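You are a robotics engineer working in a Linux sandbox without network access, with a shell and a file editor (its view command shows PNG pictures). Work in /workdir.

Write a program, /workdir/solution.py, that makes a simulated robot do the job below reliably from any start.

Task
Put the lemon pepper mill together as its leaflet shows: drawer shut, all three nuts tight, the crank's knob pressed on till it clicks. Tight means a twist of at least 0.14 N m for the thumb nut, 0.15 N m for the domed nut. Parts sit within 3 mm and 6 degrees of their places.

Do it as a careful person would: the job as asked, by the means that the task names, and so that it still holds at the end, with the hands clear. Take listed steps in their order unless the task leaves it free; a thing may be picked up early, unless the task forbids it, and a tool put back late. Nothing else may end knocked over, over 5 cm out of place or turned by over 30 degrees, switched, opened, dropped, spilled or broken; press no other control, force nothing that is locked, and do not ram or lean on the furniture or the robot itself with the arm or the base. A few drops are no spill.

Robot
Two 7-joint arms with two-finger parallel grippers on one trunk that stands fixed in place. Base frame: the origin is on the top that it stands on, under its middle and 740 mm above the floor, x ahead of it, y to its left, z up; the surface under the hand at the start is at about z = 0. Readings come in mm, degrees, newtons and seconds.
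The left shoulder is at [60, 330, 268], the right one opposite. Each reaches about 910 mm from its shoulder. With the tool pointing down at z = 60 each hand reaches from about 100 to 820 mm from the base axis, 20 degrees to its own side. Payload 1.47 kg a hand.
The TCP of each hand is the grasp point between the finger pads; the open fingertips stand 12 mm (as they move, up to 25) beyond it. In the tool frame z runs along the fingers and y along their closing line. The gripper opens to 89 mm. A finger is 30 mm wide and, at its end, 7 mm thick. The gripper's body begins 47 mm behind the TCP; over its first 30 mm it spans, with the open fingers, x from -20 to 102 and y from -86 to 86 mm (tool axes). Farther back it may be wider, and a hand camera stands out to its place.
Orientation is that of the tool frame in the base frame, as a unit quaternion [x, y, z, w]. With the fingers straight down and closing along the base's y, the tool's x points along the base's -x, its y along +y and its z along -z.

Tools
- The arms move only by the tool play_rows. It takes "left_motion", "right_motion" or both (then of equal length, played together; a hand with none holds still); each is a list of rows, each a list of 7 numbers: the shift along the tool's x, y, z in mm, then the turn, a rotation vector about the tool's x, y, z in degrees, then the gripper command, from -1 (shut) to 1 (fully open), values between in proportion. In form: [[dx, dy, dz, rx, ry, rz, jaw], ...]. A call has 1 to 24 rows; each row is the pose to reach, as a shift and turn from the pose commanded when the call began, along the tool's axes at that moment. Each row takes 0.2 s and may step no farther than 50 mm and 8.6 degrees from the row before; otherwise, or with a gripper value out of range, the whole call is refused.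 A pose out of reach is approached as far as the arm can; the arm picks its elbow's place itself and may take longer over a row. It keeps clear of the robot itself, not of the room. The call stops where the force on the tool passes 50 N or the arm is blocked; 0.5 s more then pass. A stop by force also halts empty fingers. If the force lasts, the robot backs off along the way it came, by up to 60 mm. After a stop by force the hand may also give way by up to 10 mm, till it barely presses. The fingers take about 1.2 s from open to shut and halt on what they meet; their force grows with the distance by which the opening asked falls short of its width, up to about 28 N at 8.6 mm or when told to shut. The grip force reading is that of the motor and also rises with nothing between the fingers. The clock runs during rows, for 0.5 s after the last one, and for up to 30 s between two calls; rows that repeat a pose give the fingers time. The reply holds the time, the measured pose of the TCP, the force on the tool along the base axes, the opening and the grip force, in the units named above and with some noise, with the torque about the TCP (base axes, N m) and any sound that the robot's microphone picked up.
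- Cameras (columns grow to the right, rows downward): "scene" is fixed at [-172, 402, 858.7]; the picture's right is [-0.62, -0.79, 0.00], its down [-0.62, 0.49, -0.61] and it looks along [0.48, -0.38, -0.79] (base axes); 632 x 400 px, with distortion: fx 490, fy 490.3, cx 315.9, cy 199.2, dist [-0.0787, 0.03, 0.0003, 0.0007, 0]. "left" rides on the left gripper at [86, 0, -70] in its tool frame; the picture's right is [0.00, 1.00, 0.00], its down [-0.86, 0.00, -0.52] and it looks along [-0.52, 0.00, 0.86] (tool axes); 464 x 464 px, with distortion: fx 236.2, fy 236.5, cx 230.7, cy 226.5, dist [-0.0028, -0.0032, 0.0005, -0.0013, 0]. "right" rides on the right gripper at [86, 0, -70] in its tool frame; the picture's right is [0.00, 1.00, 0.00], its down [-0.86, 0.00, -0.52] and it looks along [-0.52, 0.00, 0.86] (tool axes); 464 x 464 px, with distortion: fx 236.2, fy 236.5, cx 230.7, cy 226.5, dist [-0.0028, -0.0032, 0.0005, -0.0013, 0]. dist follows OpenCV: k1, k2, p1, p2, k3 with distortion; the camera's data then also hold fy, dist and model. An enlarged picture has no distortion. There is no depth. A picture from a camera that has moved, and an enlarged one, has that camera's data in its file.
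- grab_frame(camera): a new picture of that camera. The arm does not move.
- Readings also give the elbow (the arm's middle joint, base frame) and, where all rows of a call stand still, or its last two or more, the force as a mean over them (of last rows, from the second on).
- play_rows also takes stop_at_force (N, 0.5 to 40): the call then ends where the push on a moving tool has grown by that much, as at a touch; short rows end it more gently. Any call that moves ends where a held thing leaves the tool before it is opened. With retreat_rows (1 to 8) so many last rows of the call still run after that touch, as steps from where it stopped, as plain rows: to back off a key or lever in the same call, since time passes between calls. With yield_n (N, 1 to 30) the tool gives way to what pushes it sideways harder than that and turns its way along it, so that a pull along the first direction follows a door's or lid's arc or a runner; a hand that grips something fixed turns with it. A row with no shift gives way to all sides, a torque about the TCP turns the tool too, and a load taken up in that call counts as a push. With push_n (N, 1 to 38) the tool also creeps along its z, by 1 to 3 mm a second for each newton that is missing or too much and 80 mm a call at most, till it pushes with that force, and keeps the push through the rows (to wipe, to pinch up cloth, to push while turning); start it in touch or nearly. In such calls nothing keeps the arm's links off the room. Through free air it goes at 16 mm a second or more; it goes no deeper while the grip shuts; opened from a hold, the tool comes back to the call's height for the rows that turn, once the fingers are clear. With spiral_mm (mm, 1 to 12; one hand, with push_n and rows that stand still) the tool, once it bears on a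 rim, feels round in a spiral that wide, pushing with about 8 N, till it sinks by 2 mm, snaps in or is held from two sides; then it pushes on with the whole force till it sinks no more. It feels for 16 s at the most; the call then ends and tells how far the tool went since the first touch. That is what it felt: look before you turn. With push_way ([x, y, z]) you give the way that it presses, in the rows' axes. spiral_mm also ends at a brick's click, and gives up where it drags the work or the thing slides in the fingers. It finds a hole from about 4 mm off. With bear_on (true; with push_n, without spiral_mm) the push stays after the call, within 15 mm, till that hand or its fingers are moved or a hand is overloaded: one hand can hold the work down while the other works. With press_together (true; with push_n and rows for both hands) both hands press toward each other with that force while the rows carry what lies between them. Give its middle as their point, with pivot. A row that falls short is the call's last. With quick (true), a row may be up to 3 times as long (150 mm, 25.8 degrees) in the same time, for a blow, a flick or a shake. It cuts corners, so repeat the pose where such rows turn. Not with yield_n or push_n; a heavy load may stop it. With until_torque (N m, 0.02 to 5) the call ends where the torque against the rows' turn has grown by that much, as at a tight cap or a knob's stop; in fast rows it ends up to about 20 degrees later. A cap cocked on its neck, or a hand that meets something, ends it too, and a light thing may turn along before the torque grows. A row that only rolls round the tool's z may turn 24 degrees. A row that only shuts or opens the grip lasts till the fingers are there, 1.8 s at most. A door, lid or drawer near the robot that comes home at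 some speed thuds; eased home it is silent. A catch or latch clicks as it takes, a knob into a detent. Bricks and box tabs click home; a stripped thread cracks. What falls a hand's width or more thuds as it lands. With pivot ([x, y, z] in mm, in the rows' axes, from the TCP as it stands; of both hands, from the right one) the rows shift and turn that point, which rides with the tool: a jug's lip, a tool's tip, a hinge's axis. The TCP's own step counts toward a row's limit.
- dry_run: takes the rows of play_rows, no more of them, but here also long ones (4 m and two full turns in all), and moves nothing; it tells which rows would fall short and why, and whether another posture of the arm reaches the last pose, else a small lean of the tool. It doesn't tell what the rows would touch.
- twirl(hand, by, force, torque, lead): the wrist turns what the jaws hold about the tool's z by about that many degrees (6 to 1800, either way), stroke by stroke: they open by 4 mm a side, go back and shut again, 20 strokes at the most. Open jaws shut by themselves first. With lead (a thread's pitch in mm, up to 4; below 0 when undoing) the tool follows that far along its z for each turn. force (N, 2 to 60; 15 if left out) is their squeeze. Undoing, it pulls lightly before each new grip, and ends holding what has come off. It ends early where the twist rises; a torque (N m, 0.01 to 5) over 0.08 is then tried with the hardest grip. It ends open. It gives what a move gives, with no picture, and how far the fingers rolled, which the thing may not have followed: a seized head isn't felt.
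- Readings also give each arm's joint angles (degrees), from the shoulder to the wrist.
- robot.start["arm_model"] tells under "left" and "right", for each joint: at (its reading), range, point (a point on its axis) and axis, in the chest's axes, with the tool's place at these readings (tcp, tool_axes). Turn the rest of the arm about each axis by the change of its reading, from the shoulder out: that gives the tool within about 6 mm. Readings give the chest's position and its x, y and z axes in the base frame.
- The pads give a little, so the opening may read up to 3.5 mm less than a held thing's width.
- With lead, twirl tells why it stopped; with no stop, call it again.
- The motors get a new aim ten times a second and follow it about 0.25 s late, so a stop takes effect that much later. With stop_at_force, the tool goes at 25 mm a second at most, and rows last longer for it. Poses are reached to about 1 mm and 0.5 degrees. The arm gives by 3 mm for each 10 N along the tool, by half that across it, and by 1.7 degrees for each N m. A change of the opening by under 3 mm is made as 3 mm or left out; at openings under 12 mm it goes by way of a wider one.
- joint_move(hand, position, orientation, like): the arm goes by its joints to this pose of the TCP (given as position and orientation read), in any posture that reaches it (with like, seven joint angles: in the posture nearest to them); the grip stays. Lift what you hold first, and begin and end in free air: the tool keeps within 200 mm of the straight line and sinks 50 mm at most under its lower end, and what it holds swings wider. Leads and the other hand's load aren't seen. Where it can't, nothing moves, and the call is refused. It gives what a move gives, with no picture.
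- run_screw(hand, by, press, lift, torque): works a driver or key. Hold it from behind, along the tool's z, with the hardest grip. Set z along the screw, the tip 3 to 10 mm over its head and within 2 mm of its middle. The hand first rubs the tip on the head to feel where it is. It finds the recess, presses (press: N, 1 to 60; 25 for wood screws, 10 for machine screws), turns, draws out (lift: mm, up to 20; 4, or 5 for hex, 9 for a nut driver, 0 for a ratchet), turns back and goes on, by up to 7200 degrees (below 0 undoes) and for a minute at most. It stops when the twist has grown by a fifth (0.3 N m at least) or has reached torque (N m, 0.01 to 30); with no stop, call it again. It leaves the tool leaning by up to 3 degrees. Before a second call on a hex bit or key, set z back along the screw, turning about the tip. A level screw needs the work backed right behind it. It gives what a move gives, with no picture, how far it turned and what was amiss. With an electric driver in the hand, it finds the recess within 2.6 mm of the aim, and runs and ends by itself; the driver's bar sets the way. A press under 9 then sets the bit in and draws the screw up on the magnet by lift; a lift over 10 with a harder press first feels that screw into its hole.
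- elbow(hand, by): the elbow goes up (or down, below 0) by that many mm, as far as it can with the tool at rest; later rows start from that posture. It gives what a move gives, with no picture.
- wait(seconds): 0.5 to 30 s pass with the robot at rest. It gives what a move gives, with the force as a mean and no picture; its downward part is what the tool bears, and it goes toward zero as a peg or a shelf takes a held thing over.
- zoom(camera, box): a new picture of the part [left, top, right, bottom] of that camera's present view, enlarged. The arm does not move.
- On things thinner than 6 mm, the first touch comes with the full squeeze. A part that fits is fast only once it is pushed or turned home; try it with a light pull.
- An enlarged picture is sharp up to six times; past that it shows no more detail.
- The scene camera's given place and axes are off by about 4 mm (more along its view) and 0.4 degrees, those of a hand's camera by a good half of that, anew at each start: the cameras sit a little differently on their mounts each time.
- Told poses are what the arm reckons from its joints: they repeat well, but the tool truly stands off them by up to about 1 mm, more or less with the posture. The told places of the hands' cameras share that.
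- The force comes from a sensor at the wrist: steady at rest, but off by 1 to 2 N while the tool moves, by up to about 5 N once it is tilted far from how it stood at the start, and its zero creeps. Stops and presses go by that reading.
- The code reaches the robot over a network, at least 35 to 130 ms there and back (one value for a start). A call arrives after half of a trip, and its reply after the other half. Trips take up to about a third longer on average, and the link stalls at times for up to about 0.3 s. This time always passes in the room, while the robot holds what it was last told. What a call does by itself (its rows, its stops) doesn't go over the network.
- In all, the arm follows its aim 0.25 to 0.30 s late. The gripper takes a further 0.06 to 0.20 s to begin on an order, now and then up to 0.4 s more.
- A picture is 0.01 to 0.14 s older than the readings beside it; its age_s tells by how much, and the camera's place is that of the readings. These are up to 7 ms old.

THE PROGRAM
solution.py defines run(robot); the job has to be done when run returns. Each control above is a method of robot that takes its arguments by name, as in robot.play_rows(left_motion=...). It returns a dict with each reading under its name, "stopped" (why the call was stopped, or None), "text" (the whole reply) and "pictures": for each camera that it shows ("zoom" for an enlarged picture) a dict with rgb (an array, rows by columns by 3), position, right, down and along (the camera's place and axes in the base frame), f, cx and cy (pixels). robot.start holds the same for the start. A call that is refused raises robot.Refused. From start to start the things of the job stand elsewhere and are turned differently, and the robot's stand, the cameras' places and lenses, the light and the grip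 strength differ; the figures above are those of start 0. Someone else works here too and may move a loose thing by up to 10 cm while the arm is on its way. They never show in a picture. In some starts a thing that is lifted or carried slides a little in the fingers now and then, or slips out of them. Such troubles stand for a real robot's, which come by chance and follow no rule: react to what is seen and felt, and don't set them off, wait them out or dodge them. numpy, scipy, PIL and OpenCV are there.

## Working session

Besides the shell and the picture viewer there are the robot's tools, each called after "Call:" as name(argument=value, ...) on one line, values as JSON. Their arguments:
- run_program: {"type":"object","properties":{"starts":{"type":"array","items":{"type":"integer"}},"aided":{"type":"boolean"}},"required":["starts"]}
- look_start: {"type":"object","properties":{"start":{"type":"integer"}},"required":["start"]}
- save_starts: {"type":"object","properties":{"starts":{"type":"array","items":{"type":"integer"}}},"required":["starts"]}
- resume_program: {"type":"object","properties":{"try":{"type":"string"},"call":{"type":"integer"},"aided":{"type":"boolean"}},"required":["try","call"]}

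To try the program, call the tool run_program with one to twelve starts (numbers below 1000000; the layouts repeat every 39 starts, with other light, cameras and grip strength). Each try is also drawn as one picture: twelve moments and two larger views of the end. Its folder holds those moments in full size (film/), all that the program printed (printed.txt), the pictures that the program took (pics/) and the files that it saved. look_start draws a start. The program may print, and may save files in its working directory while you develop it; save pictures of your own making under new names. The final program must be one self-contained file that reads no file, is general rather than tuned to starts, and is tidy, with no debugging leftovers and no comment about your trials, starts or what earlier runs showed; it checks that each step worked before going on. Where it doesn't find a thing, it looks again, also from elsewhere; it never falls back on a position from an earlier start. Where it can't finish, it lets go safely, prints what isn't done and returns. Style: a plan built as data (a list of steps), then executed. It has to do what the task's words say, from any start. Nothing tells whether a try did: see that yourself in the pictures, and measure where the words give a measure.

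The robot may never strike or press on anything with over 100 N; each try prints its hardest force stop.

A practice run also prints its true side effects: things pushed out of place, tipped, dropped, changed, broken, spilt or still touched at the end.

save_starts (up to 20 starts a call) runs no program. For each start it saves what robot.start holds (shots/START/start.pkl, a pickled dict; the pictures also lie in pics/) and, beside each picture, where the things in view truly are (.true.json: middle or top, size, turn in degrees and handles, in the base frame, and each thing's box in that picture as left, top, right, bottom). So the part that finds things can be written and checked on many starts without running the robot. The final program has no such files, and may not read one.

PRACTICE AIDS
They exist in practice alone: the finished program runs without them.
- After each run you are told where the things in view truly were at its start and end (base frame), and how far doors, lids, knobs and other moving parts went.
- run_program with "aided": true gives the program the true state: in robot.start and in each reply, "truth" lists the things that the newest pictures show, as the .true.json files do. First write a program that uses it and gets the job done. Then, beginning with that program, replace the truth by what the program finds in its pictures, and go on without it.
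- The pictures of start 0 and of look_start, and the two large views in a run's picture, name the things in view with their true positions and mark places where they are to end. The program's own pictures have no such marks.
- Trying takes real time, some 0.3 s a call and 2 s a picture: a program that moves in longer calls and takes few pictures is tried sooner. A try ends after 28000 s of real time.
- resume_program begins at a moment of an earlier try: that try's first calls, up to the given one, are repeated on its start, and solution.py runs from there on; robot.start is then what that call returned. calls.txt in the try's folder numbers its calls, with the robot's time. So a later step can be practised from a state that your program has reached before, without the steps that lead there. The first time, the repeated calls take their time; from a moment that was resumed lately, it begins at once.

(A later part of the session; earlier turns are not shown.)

```bash
cd /workdir && cat src/60_bench.py
```

```text
# ---------------------------------------------------------------- room to move

TALL = 400.0
POST = [(0, 0, 52, 50), (0, 0, 32, 108), (0, 0, 25, TALL), *discs_over(-75, 75, -26, 26, 108, 10)]


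def discs_about(points, discs, margin):
    """Those discs that come within a margin of the rectangle round the points."""
    reach = discs[:, 2:3] + margin
    return discs[((discs[:, :2] + reach > points[:, :2].min(0, initial=1e6))
                  & (discs[:, :2] - reach < points[:, :2].max(0, initial=-1e6))).all(1)]


def gap(points, discs, most=40.0):
    """The least distance of the points from the discs, up to a limit; below zero inside them."""
    for _ in range(2):
        points = points[points[:, 2] < discs[:, 3].max(initial=0) + most]
        discs = discs_about(points, discs, most)
    beside = np.hypot(points[:, :1] - discs[:, 0], points[:, 1:2] - discs[:, 1]) - discs[:, 2]
    above = points[:, 2:] - discs[:, 3]
    return float(np.where((beside > 0) & (above > 0), np.hypot(beside, above), np.maximum(beside, above)).min(initial=most))


def rise_over(points, discs):
    """How far the points have to rise to pass well over the table and the discs."""
    discs = discs_about(points, discs[discs[:, 3] < TALL], 30)
    near = np.hypot(points[:, :1] - discs[:, 0], points[:, 1:2] - discs[:, 1]) < discs[:, 2] + 30
    return float((np.where(near, discs[:, 3], 0).max(1, initial=0) - points[:, 2]).max() + 20)


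@dataclass(frozen=True, eq=False)
class Grasp:
    """A hold with the tool's pose for it and the pose from which it is approached, in the part's frame."""
    hold: Hold
    tool: Pose
    above: Pose
    cost: float


@cache
def grasps_of(kind, for_fitting=False):
    """All grasps of a part. Leaning fingers hold it with their lower half; beside a wall, an edge of them will do."""
    holds = [replace(kind.hold, leans=(0,))] if for_fitting else [*kind.other_holds, kind.hold]
    by_an_edge = {} if for_fitting else {0: (8, -8), 15: (6,), -15: (-6,)}
    grasps = []
    for rank, hold, lean in [(rank, hold, lean) for rank, hold in enumerate(holds) for lean in hold.leans]:
        (along, across, _), usual = heading(lean), -6 * np.sign(lean)
        for yaw, aside in product(hold.yaws, (usual, *by_an_edge.get(lean, ()))):
            tips = max(hold.tips, 2 + 15 * abs(across) + aside * across)
            tool = pointing_down(*hold.at, tips, yaw, lean) @ flat(aside, 0, -fingertip(hold.width))
            cost = rank / 2 + abs(lean) / 10 + hold.slack + 8 * (aside != usual)
            grasps.append(Grasp(hold, tool, tool @ flat(z=(tips - kind.height - 14) / along), cost))
    return grasps


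def way_back(hand):
    """The poses by which a hand goes from before its shoulder to behind the robot."""
    return [hand.around(hand.outward * swing, distance, TALL) for swing, distance in ((20, 330), (80, 380), (140, 450))]


def viewpoints(part, yaws=ANY_YAW[::2], leans=(0,)):
    """Tool poses from which the camera looks down at a part, more or less steeply."""
    middle = part.pose.carry(part.kind.edges[:, 0].mean(0))
    return [pointing_down(*middle, yaw, lean) @ flat(*turned([0, -slant, 0]) @ [0, 0, -distance] - CAMERA_MOUNT.at)
            for yaw, lean, slant, distance in product(yaws, leans, (24, 17, 10, 3), (135, 175, 220, 280))]


@dataclass(eq=False)
class Part:
    name: str
    kind: Kind
    pose: Pose = None
    taken_from: Pose = None
    way_in: tuple = ()             # the poses from its seat upward in which it may be caught by the mill
    fitted: bool = False           # it is in the mill
    handled: bool = False          # a hand has been at it since it was last seen at rest, so it may have fallen

    @property
    def discs(self):
        return self.kind.discs_at(self.pose)


# ---------------------------------------------------------------- the bench

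SURVEY = {"right": [(-10, 310), (20, 450), (35, 300), (45, 500), (75, 290)],
          "left": [(100, 330), (60, 300), (55, 540), (28, 470), (15, 300), (-5, 440), (-25, 300), (-35, 470), (-68, 290)]}


class Bench:
    """What is known of the table, and the moves of the hands over it. One hand works while the other is parked."""

    def __init__(self, robot, parts):
        self.robot, self.parts = robot, parts
        self.box = self.part("box")
        self.hands = [Hand(robot, side) for side in SURVEY]
        self.hand = None
        self.robot_discs = np.array(POST + [(*hand.shoulder[:2], radius, top) for hand in self.hands
                                            for radius, top in ((68, 14), (52, TALL))], float)
        self.clutter = np.zeros((0, 4))
        self.on_table = np.zeros(GRID.shape[:2], bool)
        self.kept_free = np.zeros((0, 3))
        self.helper = None
        self.mishaps = []          # the hands and their poses at the troubles of the present step
        self.surveys = 0
        self.in_doubt = False

    def part(self, name):
        return next(part for part in self.parts if part.name == name)

    def other(self, hand):
        return self.hands[hand is self.hands[0]]

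    def fitters(self):
        """The hands whose cameras are known well enough for fitting parts."""
        return [hand for hand in self.hands if hand.mount_error.any()]

    def loose_parts(self):
        return [part for part in self.parts if not part.fitted and part is not self.box]

    def obstacles(self, *without):
        discs = [part.discs for part in self.parts if part.pose and part not in without and part is not self.hand.load]
        if self.helper:
            points = self.helper.pose.carry(gripper_points(0))
            discs.append(np.insert(points, 2, 4.0, axis=1))
        return np.concatenate([self.robot_discs, self.clutter, *discs])

    def stands_on_table(self, points):
        cells = np.round((points[:, :2] - GRID[0, 0]) / CELL).astype(int)
        return (cells >= 0).all() and (cells < GRID.shape[:2]).all() and self.on_table[tuple(cells.T)].all()

    # moving through free air

    def route(self, goal):
        """Poses that lead the working hand round the robot and over all else to a goal."""
        hand, start = self.hand, self.hand.aim
        if length(goal.at - start.at) < 8 and length(turn_of(start.axes.T @ goal.axes)) < 8:
            return [goal]
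        wrists = [(pose.carry([0, 0, -WRIST_BEHIND]) - hand.shoulder)[:2] for pose in (start, goal)]
        first, last = (np.array([*wrist, pose.at[2], bearing(wrist), hand.roll_at(pose), pose.dip])
                       for wrist, pose in zip(wrists, (start, goal)))
        count = int(np.clip(np.abs((last - first) / [35, 35, 80, 8, 18, 10]).max(), 1, 18))
        poses = [start]
        for x, y, z, swing, roll, lean in np.linspace(first, last, count + 2)[1:-1]:
            inward = WRIST_BEHIND * heading(lean)[1] * heading(roll)[0]
            wrist = hand.shoulder + max(230, 220 + inward, np.hypot(x, y)) * heading(swing)
            for post in (np.zeros(3), self.other(hand).shoulder):
                if abs(wrist[1] - post[1]) < 170:
                    wrist[0] = max(wrist[0], post[0] + np.sqrt(170 ** 2 - (wrist[1] - post[1]) ** 2))
            pose = pointing_down(*wrist, bearing(wrist - hand.shoulder) - 180 - roll, lean) @ flat(z=WRIST_BEHIND)
            poses.append(pose.at_height(z))
        points, discs = hand.shape(), self.obstacles()
        heights = np.array([pose.at[2] + max(0, rise_over(pose.carry(points), discs)) for pose in poses])
        needs = np.pad([z * (z > pose.at[2]) for z, pose in zip(heights, poses)], 1)
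        heights = np.max([heights, needs[:-2], needs[2:]], axis=0)
        heights = np.minimum(np.maximum.accumulate(heights), np.maximum.accumulate(heights[::-1])[::-1])
        return [pose.at_height(z) for pose, z in zip(poses, heights)] + [goal]

    def travel(self, goal, *then):
        """Go to a goal, if the arm can do that and go on from there. Returns whether it can."""
        route = self.route(goal)
        if not self.hand.can_follow(route + list(then)):
            return False
        self.hand.move(*route)
        return True

    def go_to_best(self, choices):
        """Travel to the cheapest choice (cost, hand, poses, ...) that an arm can follow, and return it."""
        def whole_cost(choice):
            cost, hand, poses = choice[:3]
            return cost + 2 * (hand is not self.hand) + 2.5 * sum(
                hand is unlucky and length(pose.at - poses[0].at) < 70 and abs(wrap(pose.yaw - poses[0].yaw)) < 40
                for unlucky, pose in self.mishaps)

        choices = sorted(choices, key=whole_cost)
        for hand in dict.fromkeys(choice[1] for choice in choices):
            self.use(hand)
            for choice in [choice for choice in choices if choice[1] is hand][:25]:
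                if self.travel(*choice[2]):
                    return choice
        return None

    def use(self, hand):
        """Park the working hand behind the robot and bring out this one."""
        if hand is self.hand:
            return
        if self.hand and self.hand is not self.helper:
            self.park(self.hand)
        if hand is not self.helper:
            self.hand = self.helper
            try:
                for pose in way_back(hand)[1::-1]:
                    hand.swing(pose)
            except self.robot.Refused:
                self.park(hand)
                raise
        self.hand = hand

    def turn_to(self, part, hands):
        """Work with that one of the hands which is best placed for a part."""
        self.use(min(hands, key=lambda hand: abs(length((part.pose.at - hand.shoulder)[:2]) - 420) - 120 * (hand is self.hand)))

    def withdraw(self):
        """Bring the working hand high before its own shoulder; it rises last if the other arm is in the way."""
        hand = self.hand
        goal = way_back(hand)[0]
        if not self.travel(goal):
            hand.move(*self.route(goal.at_height(max(150, hand.aim.at[2]))), goal)

    def park(self, hand):
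        if hand is self.hand:
            self.withdraw()
        for pose in way_back(hand)[2 if hand.pose.at[0] < 0 else 1:]:
            hand.swing(pose)

    def clear_the_view(self):
        for hand in self.hands:
            hand.move(hand.aim.at_height(TALL))
        for hand in self.hands:
            turn = hand.outward * max(0, 20 - hand.outward * bearing(hand.aim.at - hand.shoulder))
            pivot = flat(*hand.shoulder)
            hand.move(*[pivot @ flat(yaw=share * turn) @ pivot.inverse() @ hand.aim for share in np.linspace(0.2, 1, 5)])
        for hand in self.hands:
            self.park(hand)

    # looking

    def survey(self):
        """Pictures of the whole table from above, from other places each time."""
        shift, views = (0, 12, -8)[self.surveys % 3], {}
        self.surveys += 1
        for hand in self.hands:
            self.use(hand)
            hand.open_to(FULL_OPENING)
            views[hand] = [hand.overview() for swing, distance in SURVEY[hand.side]
                           if self.travel(hand.around(swing - hand.outward * shift, distance + 3 * shift, 350))]
            hand.table_tone = tone_of_table(views[hand])
            for view in views[hand]:
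                tell_table(view, hand.table_tone)
        return views

    def find(self, views, part):
        """Look for a part in the views wherever no other one is. Returns whether it was found."""
        others = [other.discs for other in self.parts if other.pose and other is not part and not other.fitted]
        pose = find(views, part.kind, ~cells_near(np.concatenate([self.robot_discs[:1], *others]), 6))
        if pose and part is self.box and part.pose and abs(wrap(pose.yaw - part.pose.yaw)) > 90:
            pose = pose @ BOX.twisted(180)
        if pose:
            self.update(part, pose)
        return pose is not None

    def make_out(self, part):
        """Tell from a close picture how a part has come to rest. Returns whether it is there at all."""
        upright = part.kind.upright
        size = max(np.abs(kind.contour()[:, :2] - upright.middle).max() for kind in postures(upright))
        spot = Part(part.name, replace(upright, edges=circle(*upright.middle, 0.7 * upright.height, size)), part.pose)
        self.turn_to(spot, self.hands)
        self.look_from(viewpoints(spot, leans=(0, 25)), spot)
        view = self.hand.look_at(spot.pose.carry(joined(spot.kind.edges, circle(*upright.middle, 0, size))), 15)
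        fits = []
        for kind in postures(upright):
            edges_at, lying = partial(self.edges_seen, replace(part, kind=kind)), kind.righted is upright
            if not lying or best_of(fits)[2] < 0.72:
                for yaw in range(0, 360, 15 if lying else 180 if kind.symmetry == 360 else 360):
                    guess = spot.pose @ kind.twisted(yaw)
                    fits += [(kind, *search_upright(view, kind, edges_at, guess, reach)) for reach in (5, 10)]
        part.kind, part.pose, quality = best_of(fits)
        log('made out', part.name, postures(upright).index(part.kind), np.array([max([0] + [q for k, _, q in fits if k is kind]) for kind in postures(upright)]))  # DEV
        note_fit(view, part, self.edges_seen(part, part.pose), part.pose, quality)  # DEV
        part.handled = quality < min(0.58, upright.clarity + 0.1)
        return not part.handled

    def find_at_seat(self, part):
        """See whether a lost part has come down on its seat, or is caught above it, perhaps askew."""
        def possible(pose):
            *aside, z = seat.inverse().carry(pose.at)
            lean = length(np.cross(pose.axes[:, 2], seat.axes[:, 2]))
            return z > -1.5 and length(aside) < 8 and lean < min(0.65, 0.15 + 0.04 * z)

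        kind, seat = part.kind.upright, part.way_in[0]
        part.kind, part.pose = kind, seat
        self.turn_to(part, self.fitters())
        self.look_from(viewpoints(part), part)
        turns = ([yaw * UP for yaw in range(0, int(kind.symmetry), 10)]
                 or [0 * UP] + [tilt * heading(way) for tilt in (10, 20, 30, 40) for way in range(0, 360, 600 // tilt)])
        guesses = [pose @ flat(z=10) @ Pose(0 * UP, turned(turn)) @ flat(z=-10) for pose, turn in product(part.way_in, turns)]
        view = self.hand.look_at([guess.carry(kind.edges) for guess in guesses], 3)
        spread = (2, 2, 4, 5, 5, 5 if kind.symmetry else 0)
        fits = [fit_pose([view], [self.edges_seen(part, guess)], guess, spread, 3.0) for guess in guesses]
        pose, quality = best_of((pose, quality * possible(pose)) for pose, quality in fits)
        log('at seat', part.name, (seat.inverse() @ pose).at)  # DEV
        note_fit(view, part, self.edges_seen(part, pose), pose, quality)  # DEV
        part.handled = quality < 0.72
        part.fitted = not part.handled and not kind.symmetry and length(pose.at - seat.at) < 2.5
        part.pose = seat if part.fitted else pose
        return not part.handled

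    def track_down(self, views, part):
        """Look closely at the places where a part may have fallen, on the table or on the mill, till it is seen."""
< truncated lines 301-341 >
...or part in unclear:
            self.track_down(views, part)
            self.map_table(views)
            if not part.pose:
                raise Surprise(f"the {part.name} is nowhere to be seen")
        self.in_doubt = False

    def is_near(self, part, within, reach=5.0):
        """Whether a close picture shows a part within a distance of its known pose, which is then corrected."""
        known = part.pose
        with suppress(Surprise):
            if self.measure(part, reach) < within:
                return True
        self.update(part, known)
        return False

    def still_there(self, part, within=15.0):
        """Look at a part from the best place. Returns whether it is at its known pose, or nearly."""
        with suppress(OutOfSight):
            self.look_from(viewpoints(part), part)
            return self.is_near(part, within)
        return False

    def update(self, part, pose):
        """Note a part's pose. What is in the mill goes with the box."""
        if part is self.box:
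            for other in self.parts:
                if other.fitted:
                    other.pose = pose @ part.pose.inverse() @ other.pose
        part.pose = pose

    def calibrate(self, hand):
        """Find how the camera sits on a hand from pictures of the box, if the hand can come over it."""
        box = self.box.pose
        poses = [pointing_down(*box.at[:2], z, bearing(box.at - hand.shoulder) - 180 - roll) @ flat(aside)
                 for roll, z, aside in ((-110, 160, 0), (-40, 230, -20), (30, 150, 30), (110, 190, -10))]
        if not hand.reaches(*poses):
            return
        self.use(hand)
        views = [hand.look_at(box.carry(BOX.edges)) for pose in poses if self.travel(pose)]
        fits = [fit_mount(views, BOX.edges, guess) for guess in (box, box @ BOX.twisted(180))] if len(views) > 2 else []
        error, pose, quality = best_of(fits or [(None, None, 0)])
        log('calibrated', hand.side, error, pose and ps(pose), [f[2] for f in fits])  # DEV
        if quality < 0.6:
            raise Trouble("the box is not clearly seen")
        hand.mount_error, self.box.pose = error, pose

    def hidden(self, points, tool, parts):
        """Which of the points the camera cannot see from a pose of the working hand, past it and past these parts."""
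        hand, camera = self.hand, tool @ CAMERA_MOUNT
        sight = points[:, None] + np.linspace(0.015, 0.85, 60)[:, None] * (camera.at - points[:, None])
        seen = camera.inverse().carry(points)
        hidden = hand.hides(tool.inverse().carry(sight)).any(1) | (np.abs(seen[:, :2]) > 0.9 * seen[:, 2:]).any(1)
        for part in parts:
            pose = tool @ hand.held if part is hand.load else part.pose
            x, y, z = np.moveaxis(pose.inverse().carry(sight), -1, 0)[..., None]
            middle_x, middle_y, radius, top = np.array(part.kind.discs).T
            hidden |= ((np.hypot(x - middle_x, y - middle_y) < radius + 1) & (z > -1) & (z < top)).any((1, 2))
        return hidden

    def look_from(self, poses, part):
        """Bring the working hand to that of the poses which gives the best view of a part."""
        hand, discs, shape = self.hand, self.obstacles(), self.hand.shape()
        edges = part.pose.carry(part.kind.edges[::6, 0])
        points = np.concatenate([edges + 5 * heading(way) for way in range(0, 360, 90)])

        def cost(pose):
            return (hand.strain_at(pose) + length(pose.at - hand.aim.at) / 100 + abs(pose.dip) / 5
                    + length(pose.carry(CAMERA_MOUNT.at) - points.mean(0)) / 50
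                    + 20 * self.hidden(points, pose, [hand.load] if hand.load else []).mean())

        if not self.go_to_best([(cost(pose), hand, [pose]) for pose in poses
                                if hand.reaches(pose) and gap(pose.carry(shape), discs) > 12]):
            raise OutOfSight(f"the camera cannot be brought over the {part.name}")

    def edges_seen(self, part, pose):
        """Those edges of a part in a pose that the working hand's camera sees."""
        tool = self.hand.pose
        edges = part.kind.edges_from((pose.inverse() @ tool @ CAMERA_MOUNT).at)
        others = [other for other in self.parts if other.pose and other.name != part.name]
        hidden = self.hidden(pose.carry(edges[:, 0]), tool, others)
        return edges[~hidden] if hidden.mean() < 0.8 else edges

    def measure(self, part, reach=5.0):
        """Measure a part in a close picture. Returns how far off its known pose it is, at the most."""
        edges = self.edges_seen(part, part.pose)
        view = self.hand.look_at(part.pose.carry(edges), 6 + reach)
        pose, quality = search_upright(view, part.kind, partial(self.edges_seen, part), part.pose, reach)
        note_fit(view, part, edges, pose, quality)  # DEV
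        if quality < part.kind.clarity:
            raise Surprise(f"the {part.name} is not where it was")
        points = part.kind.contour()
        moved = np.linalg.norm(pose.carry(points) - part.pose.carry(points), axis=1).max()
        self.update(part, pose)
        return moved

    def measure_load(self, has_slid=False):
        """Measure how the part in the hand lies now; it may have slid in the fingers."""
        hand, part = self.hand, self.hand.load
        guess = part.pose = hand.pose @ hand.held
        edges = self.edges_seen(part, guess)
        view = hand.look_at(guess.carry(edges), 10)
        pose, quality = search_upright(view, part.kind, partial(self.edges_seen, part), guess, 2.5)
        held = hand.held @ flat(yaw=pose.yaw - guess.yaw)
        edges = self.edges_seen(part, hand.pose @ held)
        spread = (1, 0.5, 3, 0, 3, 2 if part.kind.symmetry else 0)
        slid = best_of(fit_pose([view], [held.carry(edges)], hand.pose @ flat(aside, 0, down), spread, 2.5)
                       for aside, down in product((0, -4, 4), (0, 3, 6, 9)))
        if has_slid or slid[1] > quality + 0.12 or length(pose.at - guess.at) > 1:
            pose, quality = slid[0] @ held, slid[1]
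            log('SLID', (hand.pose.inverse() @ slid[0]).at, turn_of((hand.pose.inverse() @ slid[0]).axes))  # DEV
        note_fit(view, part, edges, pose, quality)  # DEV
        hand.askew = quality < part.kind.clarity or length(np.cross(pose.axes[:, 2], guess.axes[:, 2])) > 0.15
        if hand.askew:
            raise Trouble(f"the {part.name} has slipped in the fingers")
        hand.held = hand.pose.inverse() @ pose

    # taking and putting down

    def ways_to_take(self, pose, offers, discs):
        """The choices among the offers (hand, grasp) for which there is room at a part's pose."""
        choices = []
        for hand, grasp in offers:
            tool, above, hold = pose @ grasp.tool, pose @ grasp.above, grasp.hold
            if hand.reaches(tool, above):
                room = gap(tool.carry(gripper_points(hold.width + hold.spare)), discs)
                if room > 2.5:
                    choices.append((grasp.cost + hand.strain_at(tool) + 50 / room, hand, [above, tool], grasp))
        return choices

    def take(self, part, offers):
        """Pick a part up by one of the offers (hand, grasp). Returns False if none can be used."""
        for _ in range(4):
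            choice = self.go_to_best(self.ways_to_take(part.pose, offers, self.obstacles(part)))
            if choice is None:
                return False
            _, hand, _, grasp = choice
            log('take', part.name, hand.side, grasp.hold.at, 'lean %.0f' % grasp.tool.dip, 'cost %.1f' % choice[0])  # DEV
            hand.open_to(grasp.hold.width + grasp.hold.spare)
            part.handled = True
            if self.measure(part) < 4:
                break
        hand.move(part.pose @ grasp.above)
        if hand.feel((part.pose @ grasp.tool).raised(1.5), 5):
            raise Surprise(f"the fingers met something on their way to the {part.name}")
        hand.settle(part.pose @ grasp.tool, 0.6)
        hand.open_to(0)
        if not -grasp.hold.slack < hand.opening - grasp.hold.width < 2 or hand.opening < 1:
            raise Surprise(f"the fingers did not close on the {part.name} as they should")
        if part.kind.righted:
            part.pose = hand.pose @ grasp.tool.inverse()
        else:
            self.is_near(part, 6, 2.5)
        hand.load, hand.hold, hand.held, hand.askew = part, grasp.hold, hand.pose.inverse() @ part.pose, False
        part.taken_from = part.pose
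        width = hand.opening
        hand.move(hand.aim @ flat(z=-15), stride=10)
        if hand.opening < width - 2:
            raise Trouble(f"the {part.name} has slipped in the fingers")
        return True

    def let_go(self):
        hand, part, hold = self.hand, self.hand.load, self.hand.hold
        hand.open_to(hold.width + min(hold.spare, 12))
        hand.load = None
        hand.move(hand.pose @ flat(z=hold.tips - part.kind.height - 16), stride=10)

    def put_down(self, pose):
        """Set the part in the hand on the table. Returns False if the arm cannot bring it there."""
        hand, part = self.hand, self.hand.load
        tool = pose @ hand.held.inverse()
        if not self.travel(tool.raised(60), tool):
            return False
        early = hand.feel(tool.raised(16), 5, 5)
        if early and not hand.askew:
            hand.move(tool.raised(70), stride=10)
            hand.askew, self.clutter = True, np.concatenate([self.clutter, part.kind.discs_at(pose) + [0, 0, 30, 40]])
            raise Surprise(f"the {part.name} met something above the table")
        if early or hand.feel(tool.raised(6), 4, 2):
            hand.feel(tool, 8, 1)
        elif not hand.feel(tool.raised(-8), 4, 1):
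            raise Trouble(f"there is no table under the {part.name}")
        part.pose = pose
        self.let_go()
        part.handled = not self.is_near(part, 12)
        if part.handled and not self.make_out(part):
            raise Surprise(f"the {part.name} is not where it was put")
        return True

    def free_places(self, part, useful):
        """Poses on the table to which the hand can bring the part that it holds, the best first."""
        hand, discs, here = self.hand, self.obstacles(part), self.hand.pose @ self.hand.held
        taken = cells_near(discs, 0) | cells_near(np.insert(self.kept_free, 2, 8, axis=1), 0) | ~self.on_table
        room = cv2.distanceTransform((~taken).astype(np.uint8), cv2.DIST_L2, 3) * CELL
        spots = GRID[50:200:5, 50:-50:5].reshape(-1, 2)
        bother = np.linalg.norm(spots - here.at[:2], axis=1) / 40 + np.maximum(0, 200 - spots[:, 0]) / 15
        places = []
        for turn in range(0, 360, 30):
            points = spots[:, None] + flat(yaw=here.yaw + turn).carry(part.kind.contour())[:, :2]
            free = room[tuple(np.round((points - GRID[0, 0]) / CELL).astype(int).T)].min(0)
            cost = 900 / np.clip(free, 1, 70) + bother + abs(wrap(turn)) / 60
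            places += [(c, *spot, here.yaw + turn) for c, spot in zip(cost[free > 12], spots[free > 12])]
        fingers = gripper_points(hand.hold.width + hand.hold.spare)
        for _, x, y, yaw in sorted(places):
            pose = flat(x, y, 0, yaw)
            tool = pose @ hand.held.inverse()
            if (hand.strain_at(tool) < 1.5 and hand.reaches(tool @ flat(z=-45)) and gap(tool.carry(fingers), discs) > 8
                    and useful(pose)):
                yield pose

    def put_aside(self, useful=lambda pose: True):
        part = self.hand.load
        if not any(self.put_down(pose) for pose, _ in zip(self.free_places(part, useful), range(20))):
            self.put_down(part.taken_from)
            raise Trouble(f"there is no free place for the {part.name}")

    def any_grasp(self, kind):
        return list(product(self.hands, grasps_of(kind)))

    def take_anyhow(self, part, offers):
        """Pick a part up; if others are in the way, put those aside first."""
        if self.take(part, offers):
            return
        others = [other for other in self.loose_parts() if other is not part]
        for other in sorted(others, key=lambda other: length(other.pose.at - part.pose.at))[:3]:
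            if self.ways_to_take(part.pose, offers, self.obstacles(part, other)) and self.take(other, self.any_grasp(other.kind)):
                self.put_aside(lambda pose: length(pose.at - part.pose.at) > 150)
                if self.take(part, offers):
                    return
        raise Trouble(f"no hand can get at the {part.name}")

    def take_as_offered(self, part, offers):
        """Pick a part up by one of the offers; if none can be used where it is, move it to a better place first."""
        if self.take(part, offers):
            return
        self.take_anyhow(part, self.any_grasp(part.kind))
        discs = self.obstacles(part)
        self.put_aside(lambda pose: any(choice[0] - choice[3].cost < 4 for choice in self.ways_to_take(pose, offers, discs)))
        if not self.take(part, offers):
            self.kept_free = np.concatenate([self.kept_free, part.pose.carry(part.kind.footprint(20))])
            raise Trouble(f"the {part.name} cannot be taken in the way that is needed")

    def stand_up(self, part):
        """Set a toppled part upright, by quarter turns."""
        for _ in range(4):
            kind = part.kind
            if not kind.righted:
                return
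            self.take_as_offered(part, [offer for offer in self.any_grasp(kind) if offer[1].hold.leans[0] in RIGHTING_LEANS])
            hand, part.kind = self.hand, kind.righted
            hand.held = hand.held @ flat(yaw=bearing(-hand.held.axes[2])) @ kind.rest @ kind.righted.rest.inverse()
            self.put_aside()
            if not self.make_out(part):
                raise Surprise(f"it is not clear how the {part.name} lies")
        raise Trouble(f"the {part.name} cannot be stood up")

    # after trouble

    def draw_back(self):
        hand = self.hand
        hand.open_to(hand.opening + 14)
        hand.back_off()

    def dismiss_helper(self):
        if self.helper:
            self.use(self.helper)
            self.helper = None
            self.draw_back()

    def free_hands(self):
        """Put down what is held, and draw the fingers back from anything else."""
        hand = self.hand
        hand.rest()
        hand.aim = hand.pose
        self.mishaps += [(unlucky, unlucky.pose) for unlucky in self.hands if unlucky in (hand, self.helper)]
        if hand.load and hand.opening > max(1, hand.hold.width - hand.hold.slack - 1):
            self.put_aside()
        else:
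            self.in_doubt, hand.load = self.in_doubt or bool(hand.load), None
            self.draw_back()
        self.dismiss_helper()

    def recover(self):
        """Free the hands, and look the table over if there is doubt about it."""
        self.free_hands()
        if self.in_doubt:
            self.take_stock()
```

```bash
cd /workdir && sed -n 298,345p src/60_bench.py; cat src/80_plan.py
```

```text
    def track_down(self, views, part):
        """Look closely at the places where a part may have fallen, on the table or on the mill, till it is seen."""
        others = [other.discs for other in self.parts if other.pose and other is not part and other is not self.box]
        free, on_box = ~cells_near(np.concatenate([self.robot_discs[:1], *others]), 3), cells_near(self.box.discs, 0)
        places = [(np.inf, part.kind, part.pose)] if part.pose else []
        for kind, (floor, cells) in product(postures(part.kind), ((0, ~on_box), (BOX_TOP, on_box))):
            places += [(score, kind, pose) for score, pose in sightings(views, kind, free & cells, floor)]
        while places:
            _, part.kind, part.pose = max(places, key=lambda place: place[0])
            places = [place for place in places if length(place[2].at - part.pose.at) > 6]
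            with suppress(OutOfSight):
                if self.make_out(part):
                    return
        with suppress(OutOfSight):
            if part.way_in and self.find_at_seat(part):
                return
        part.pose = None

    def map_table(self, views):
        known = [part.discs for part in self.parts if part.pose]
        self.on_table, self.clutter = map_table(views, np.concatenate([self.robot_discs, *known]))

    def take_stock(self):
        """Find the box and every loose part, and map what else stands on the table."""
        if self.box.pose:
            self.turn_to(self.box, self.fitters() or self.hands)
        in_place = self.box.pose and self.still_there(self.box)
        seen_by = self.survey()
        views = sum(seen_by.values(), [])
        for part in self.loose_parts():
            part.kind, part.pose, part.handled = part.kind.upright, None, part.handled or bool(part.kind.righted)
        if not in_place and not self.find(views, self.box):
            raise Surprise("the mill box is nowhere to be seen")
        self.map_table(views)
        if not self.fitters():
            for hand in self.hands[::-1]:
                self.calibrate(hand)
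                for view in seen_by[hand]:
                    view.correct(hand.mount_error)
        unclear = [part for part in sorted(self.loose_parts(), key=lambda part: part.handled)
                   if not self.find(views, part) or part.handled or part.kind is DRAWER]    # its two ends look alike
        self.map_table(views)
        for part in unclear:
            self.track_down(views, part)
            self.map_table(views)
            if not part.pose:
                raise Surprise(f"the {part.name} is nowhere to be seen")


# ---------------------------------------------------------------- the plan

PARTS = {"box": BOX, "hopper": HOPPER, "drawer": DRAWER, "crank": CRANK, "ring burr": RING,
         "first thumb nut": THUMB_NUT, "second thumb nut": THUMB_NUT, "knob": KNOB, "domed nut": DOMED_NUT,
         "collar": COLLAR, "shaft": SHAFT}


@dataclass(frozen=True)
class Step:
    what: str
    actions: tuple                 # after trouble they are tried again from the first
    part: str = None
    base: str = "box"
    seat: Pose = None              # where the part comes to rest, in the frame of the base
    mouth: float = 0.0             # how far above its seat the part first meets the mill
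    torque: float = 0.0


PLAN = [
    Step("find the parts", (look_round,)),
    Step("slide the drawer in", (make_room, slide_in), "drawer"),
    Step("push the drawer shut", (push_shut,), "drawer"),
    Step("set the ring burr in", (set_on, check_seat), "ring burr", "box", flat(0, 0, 56), mouth=18),
    Step("set the shaft in", (set_on, check_seat), "shaft", "box", flat(0, 0, 56), mouth=28),
    Step("set the hopper on", (set_on, check_seat), "hopper", "box", flat(0, 0, 74), mouth=75),
    Step("set the first thumb nut on", (set_on, check_seat), "first thumb nut", "box", flat(62, 0, 84), mouth=4),
    Step("tighten the first thumb nut", (tighten,), "first thumb nut", "box", flat(62, 0, 78), torque=0.14),
    Step("set the second thumb nut on", (set_on, check_seat), "second thumb nut", "box", flat(-62, 0, 84), mouth=4),
    Step("tighten the second thumb nut", (tighten,), "second thumb nut", "box", flat(-62, 0, 78), torque=0.14),
    Step("set the collar on", (set_on, check_seat), "collar", "shaft", flat(0, 0, 54), mouth=39),
    Step("set the crank on", (set_on, measure_crank), "crank", "shaft", flat(0, 0, 70), mouth=23),
    Step("set the domed nut on", (set_on, check_seat), "domed nut", "shaft", flat(0, 0, 87.5), mouth=5),
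    Step("tighten the domed nut", (hold_crank, tighten, free_crank), "domed nut", "shaft", flat(0, 0, 81.7), torque=0.15),
    Step("turn the crank along the box", (turn_crank,), "domed nut"),
    Step("set the knob on", (set_on, check_seat), "knob", "crank", KNOB_SEAT, mouth=14),
    Step("press the knob on", (press_on,), "knob"),
    Step("true the crank", (true_crank,), "knob", "crank", KNOB_SEAT),
]
LAST_STEP = Step("take the hands away", (stand_back,))
ATTEMPTS = 8


def carry_out(bench, step, recover):
    """Try a step, several times if need be. Returns whether it worked."""
    bench.mishaps.clear()
    for attempt in range(ATTEMPTS):
        try:
            if attempt:
                recover()
            for action in step.actions:
                action(bench, step)
            return True
        except (Trouble, bench.robot.Refused) as trouble:
            print(f"Trying to {step.what}: {trouble}.")
            bench.in_doubt |= isinstance(trouble, Surprise)
            log('TROUBLE', step.what, trouble)  # DEV
    return False


def run(robot):
    first = dev_start(robot)  # DEV
    bench = Bench(robot, [Part(name, kind) for name, kind in PARTS.items()])
    dev_restore(bench, first)  # DEV
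    for number, step in enumerate(PLAN):
        if number < first: continue  # DEV
        if dev_step(bench, number, step): return  # DEV
        if not carry_out(bench, step, bench.recover):
            print("Not done: " + "; ".join(left.what for left in PLAN[number:]) + ".")
            break
    carry_out(bench, LAST_STEP, bench.free_hands)
```

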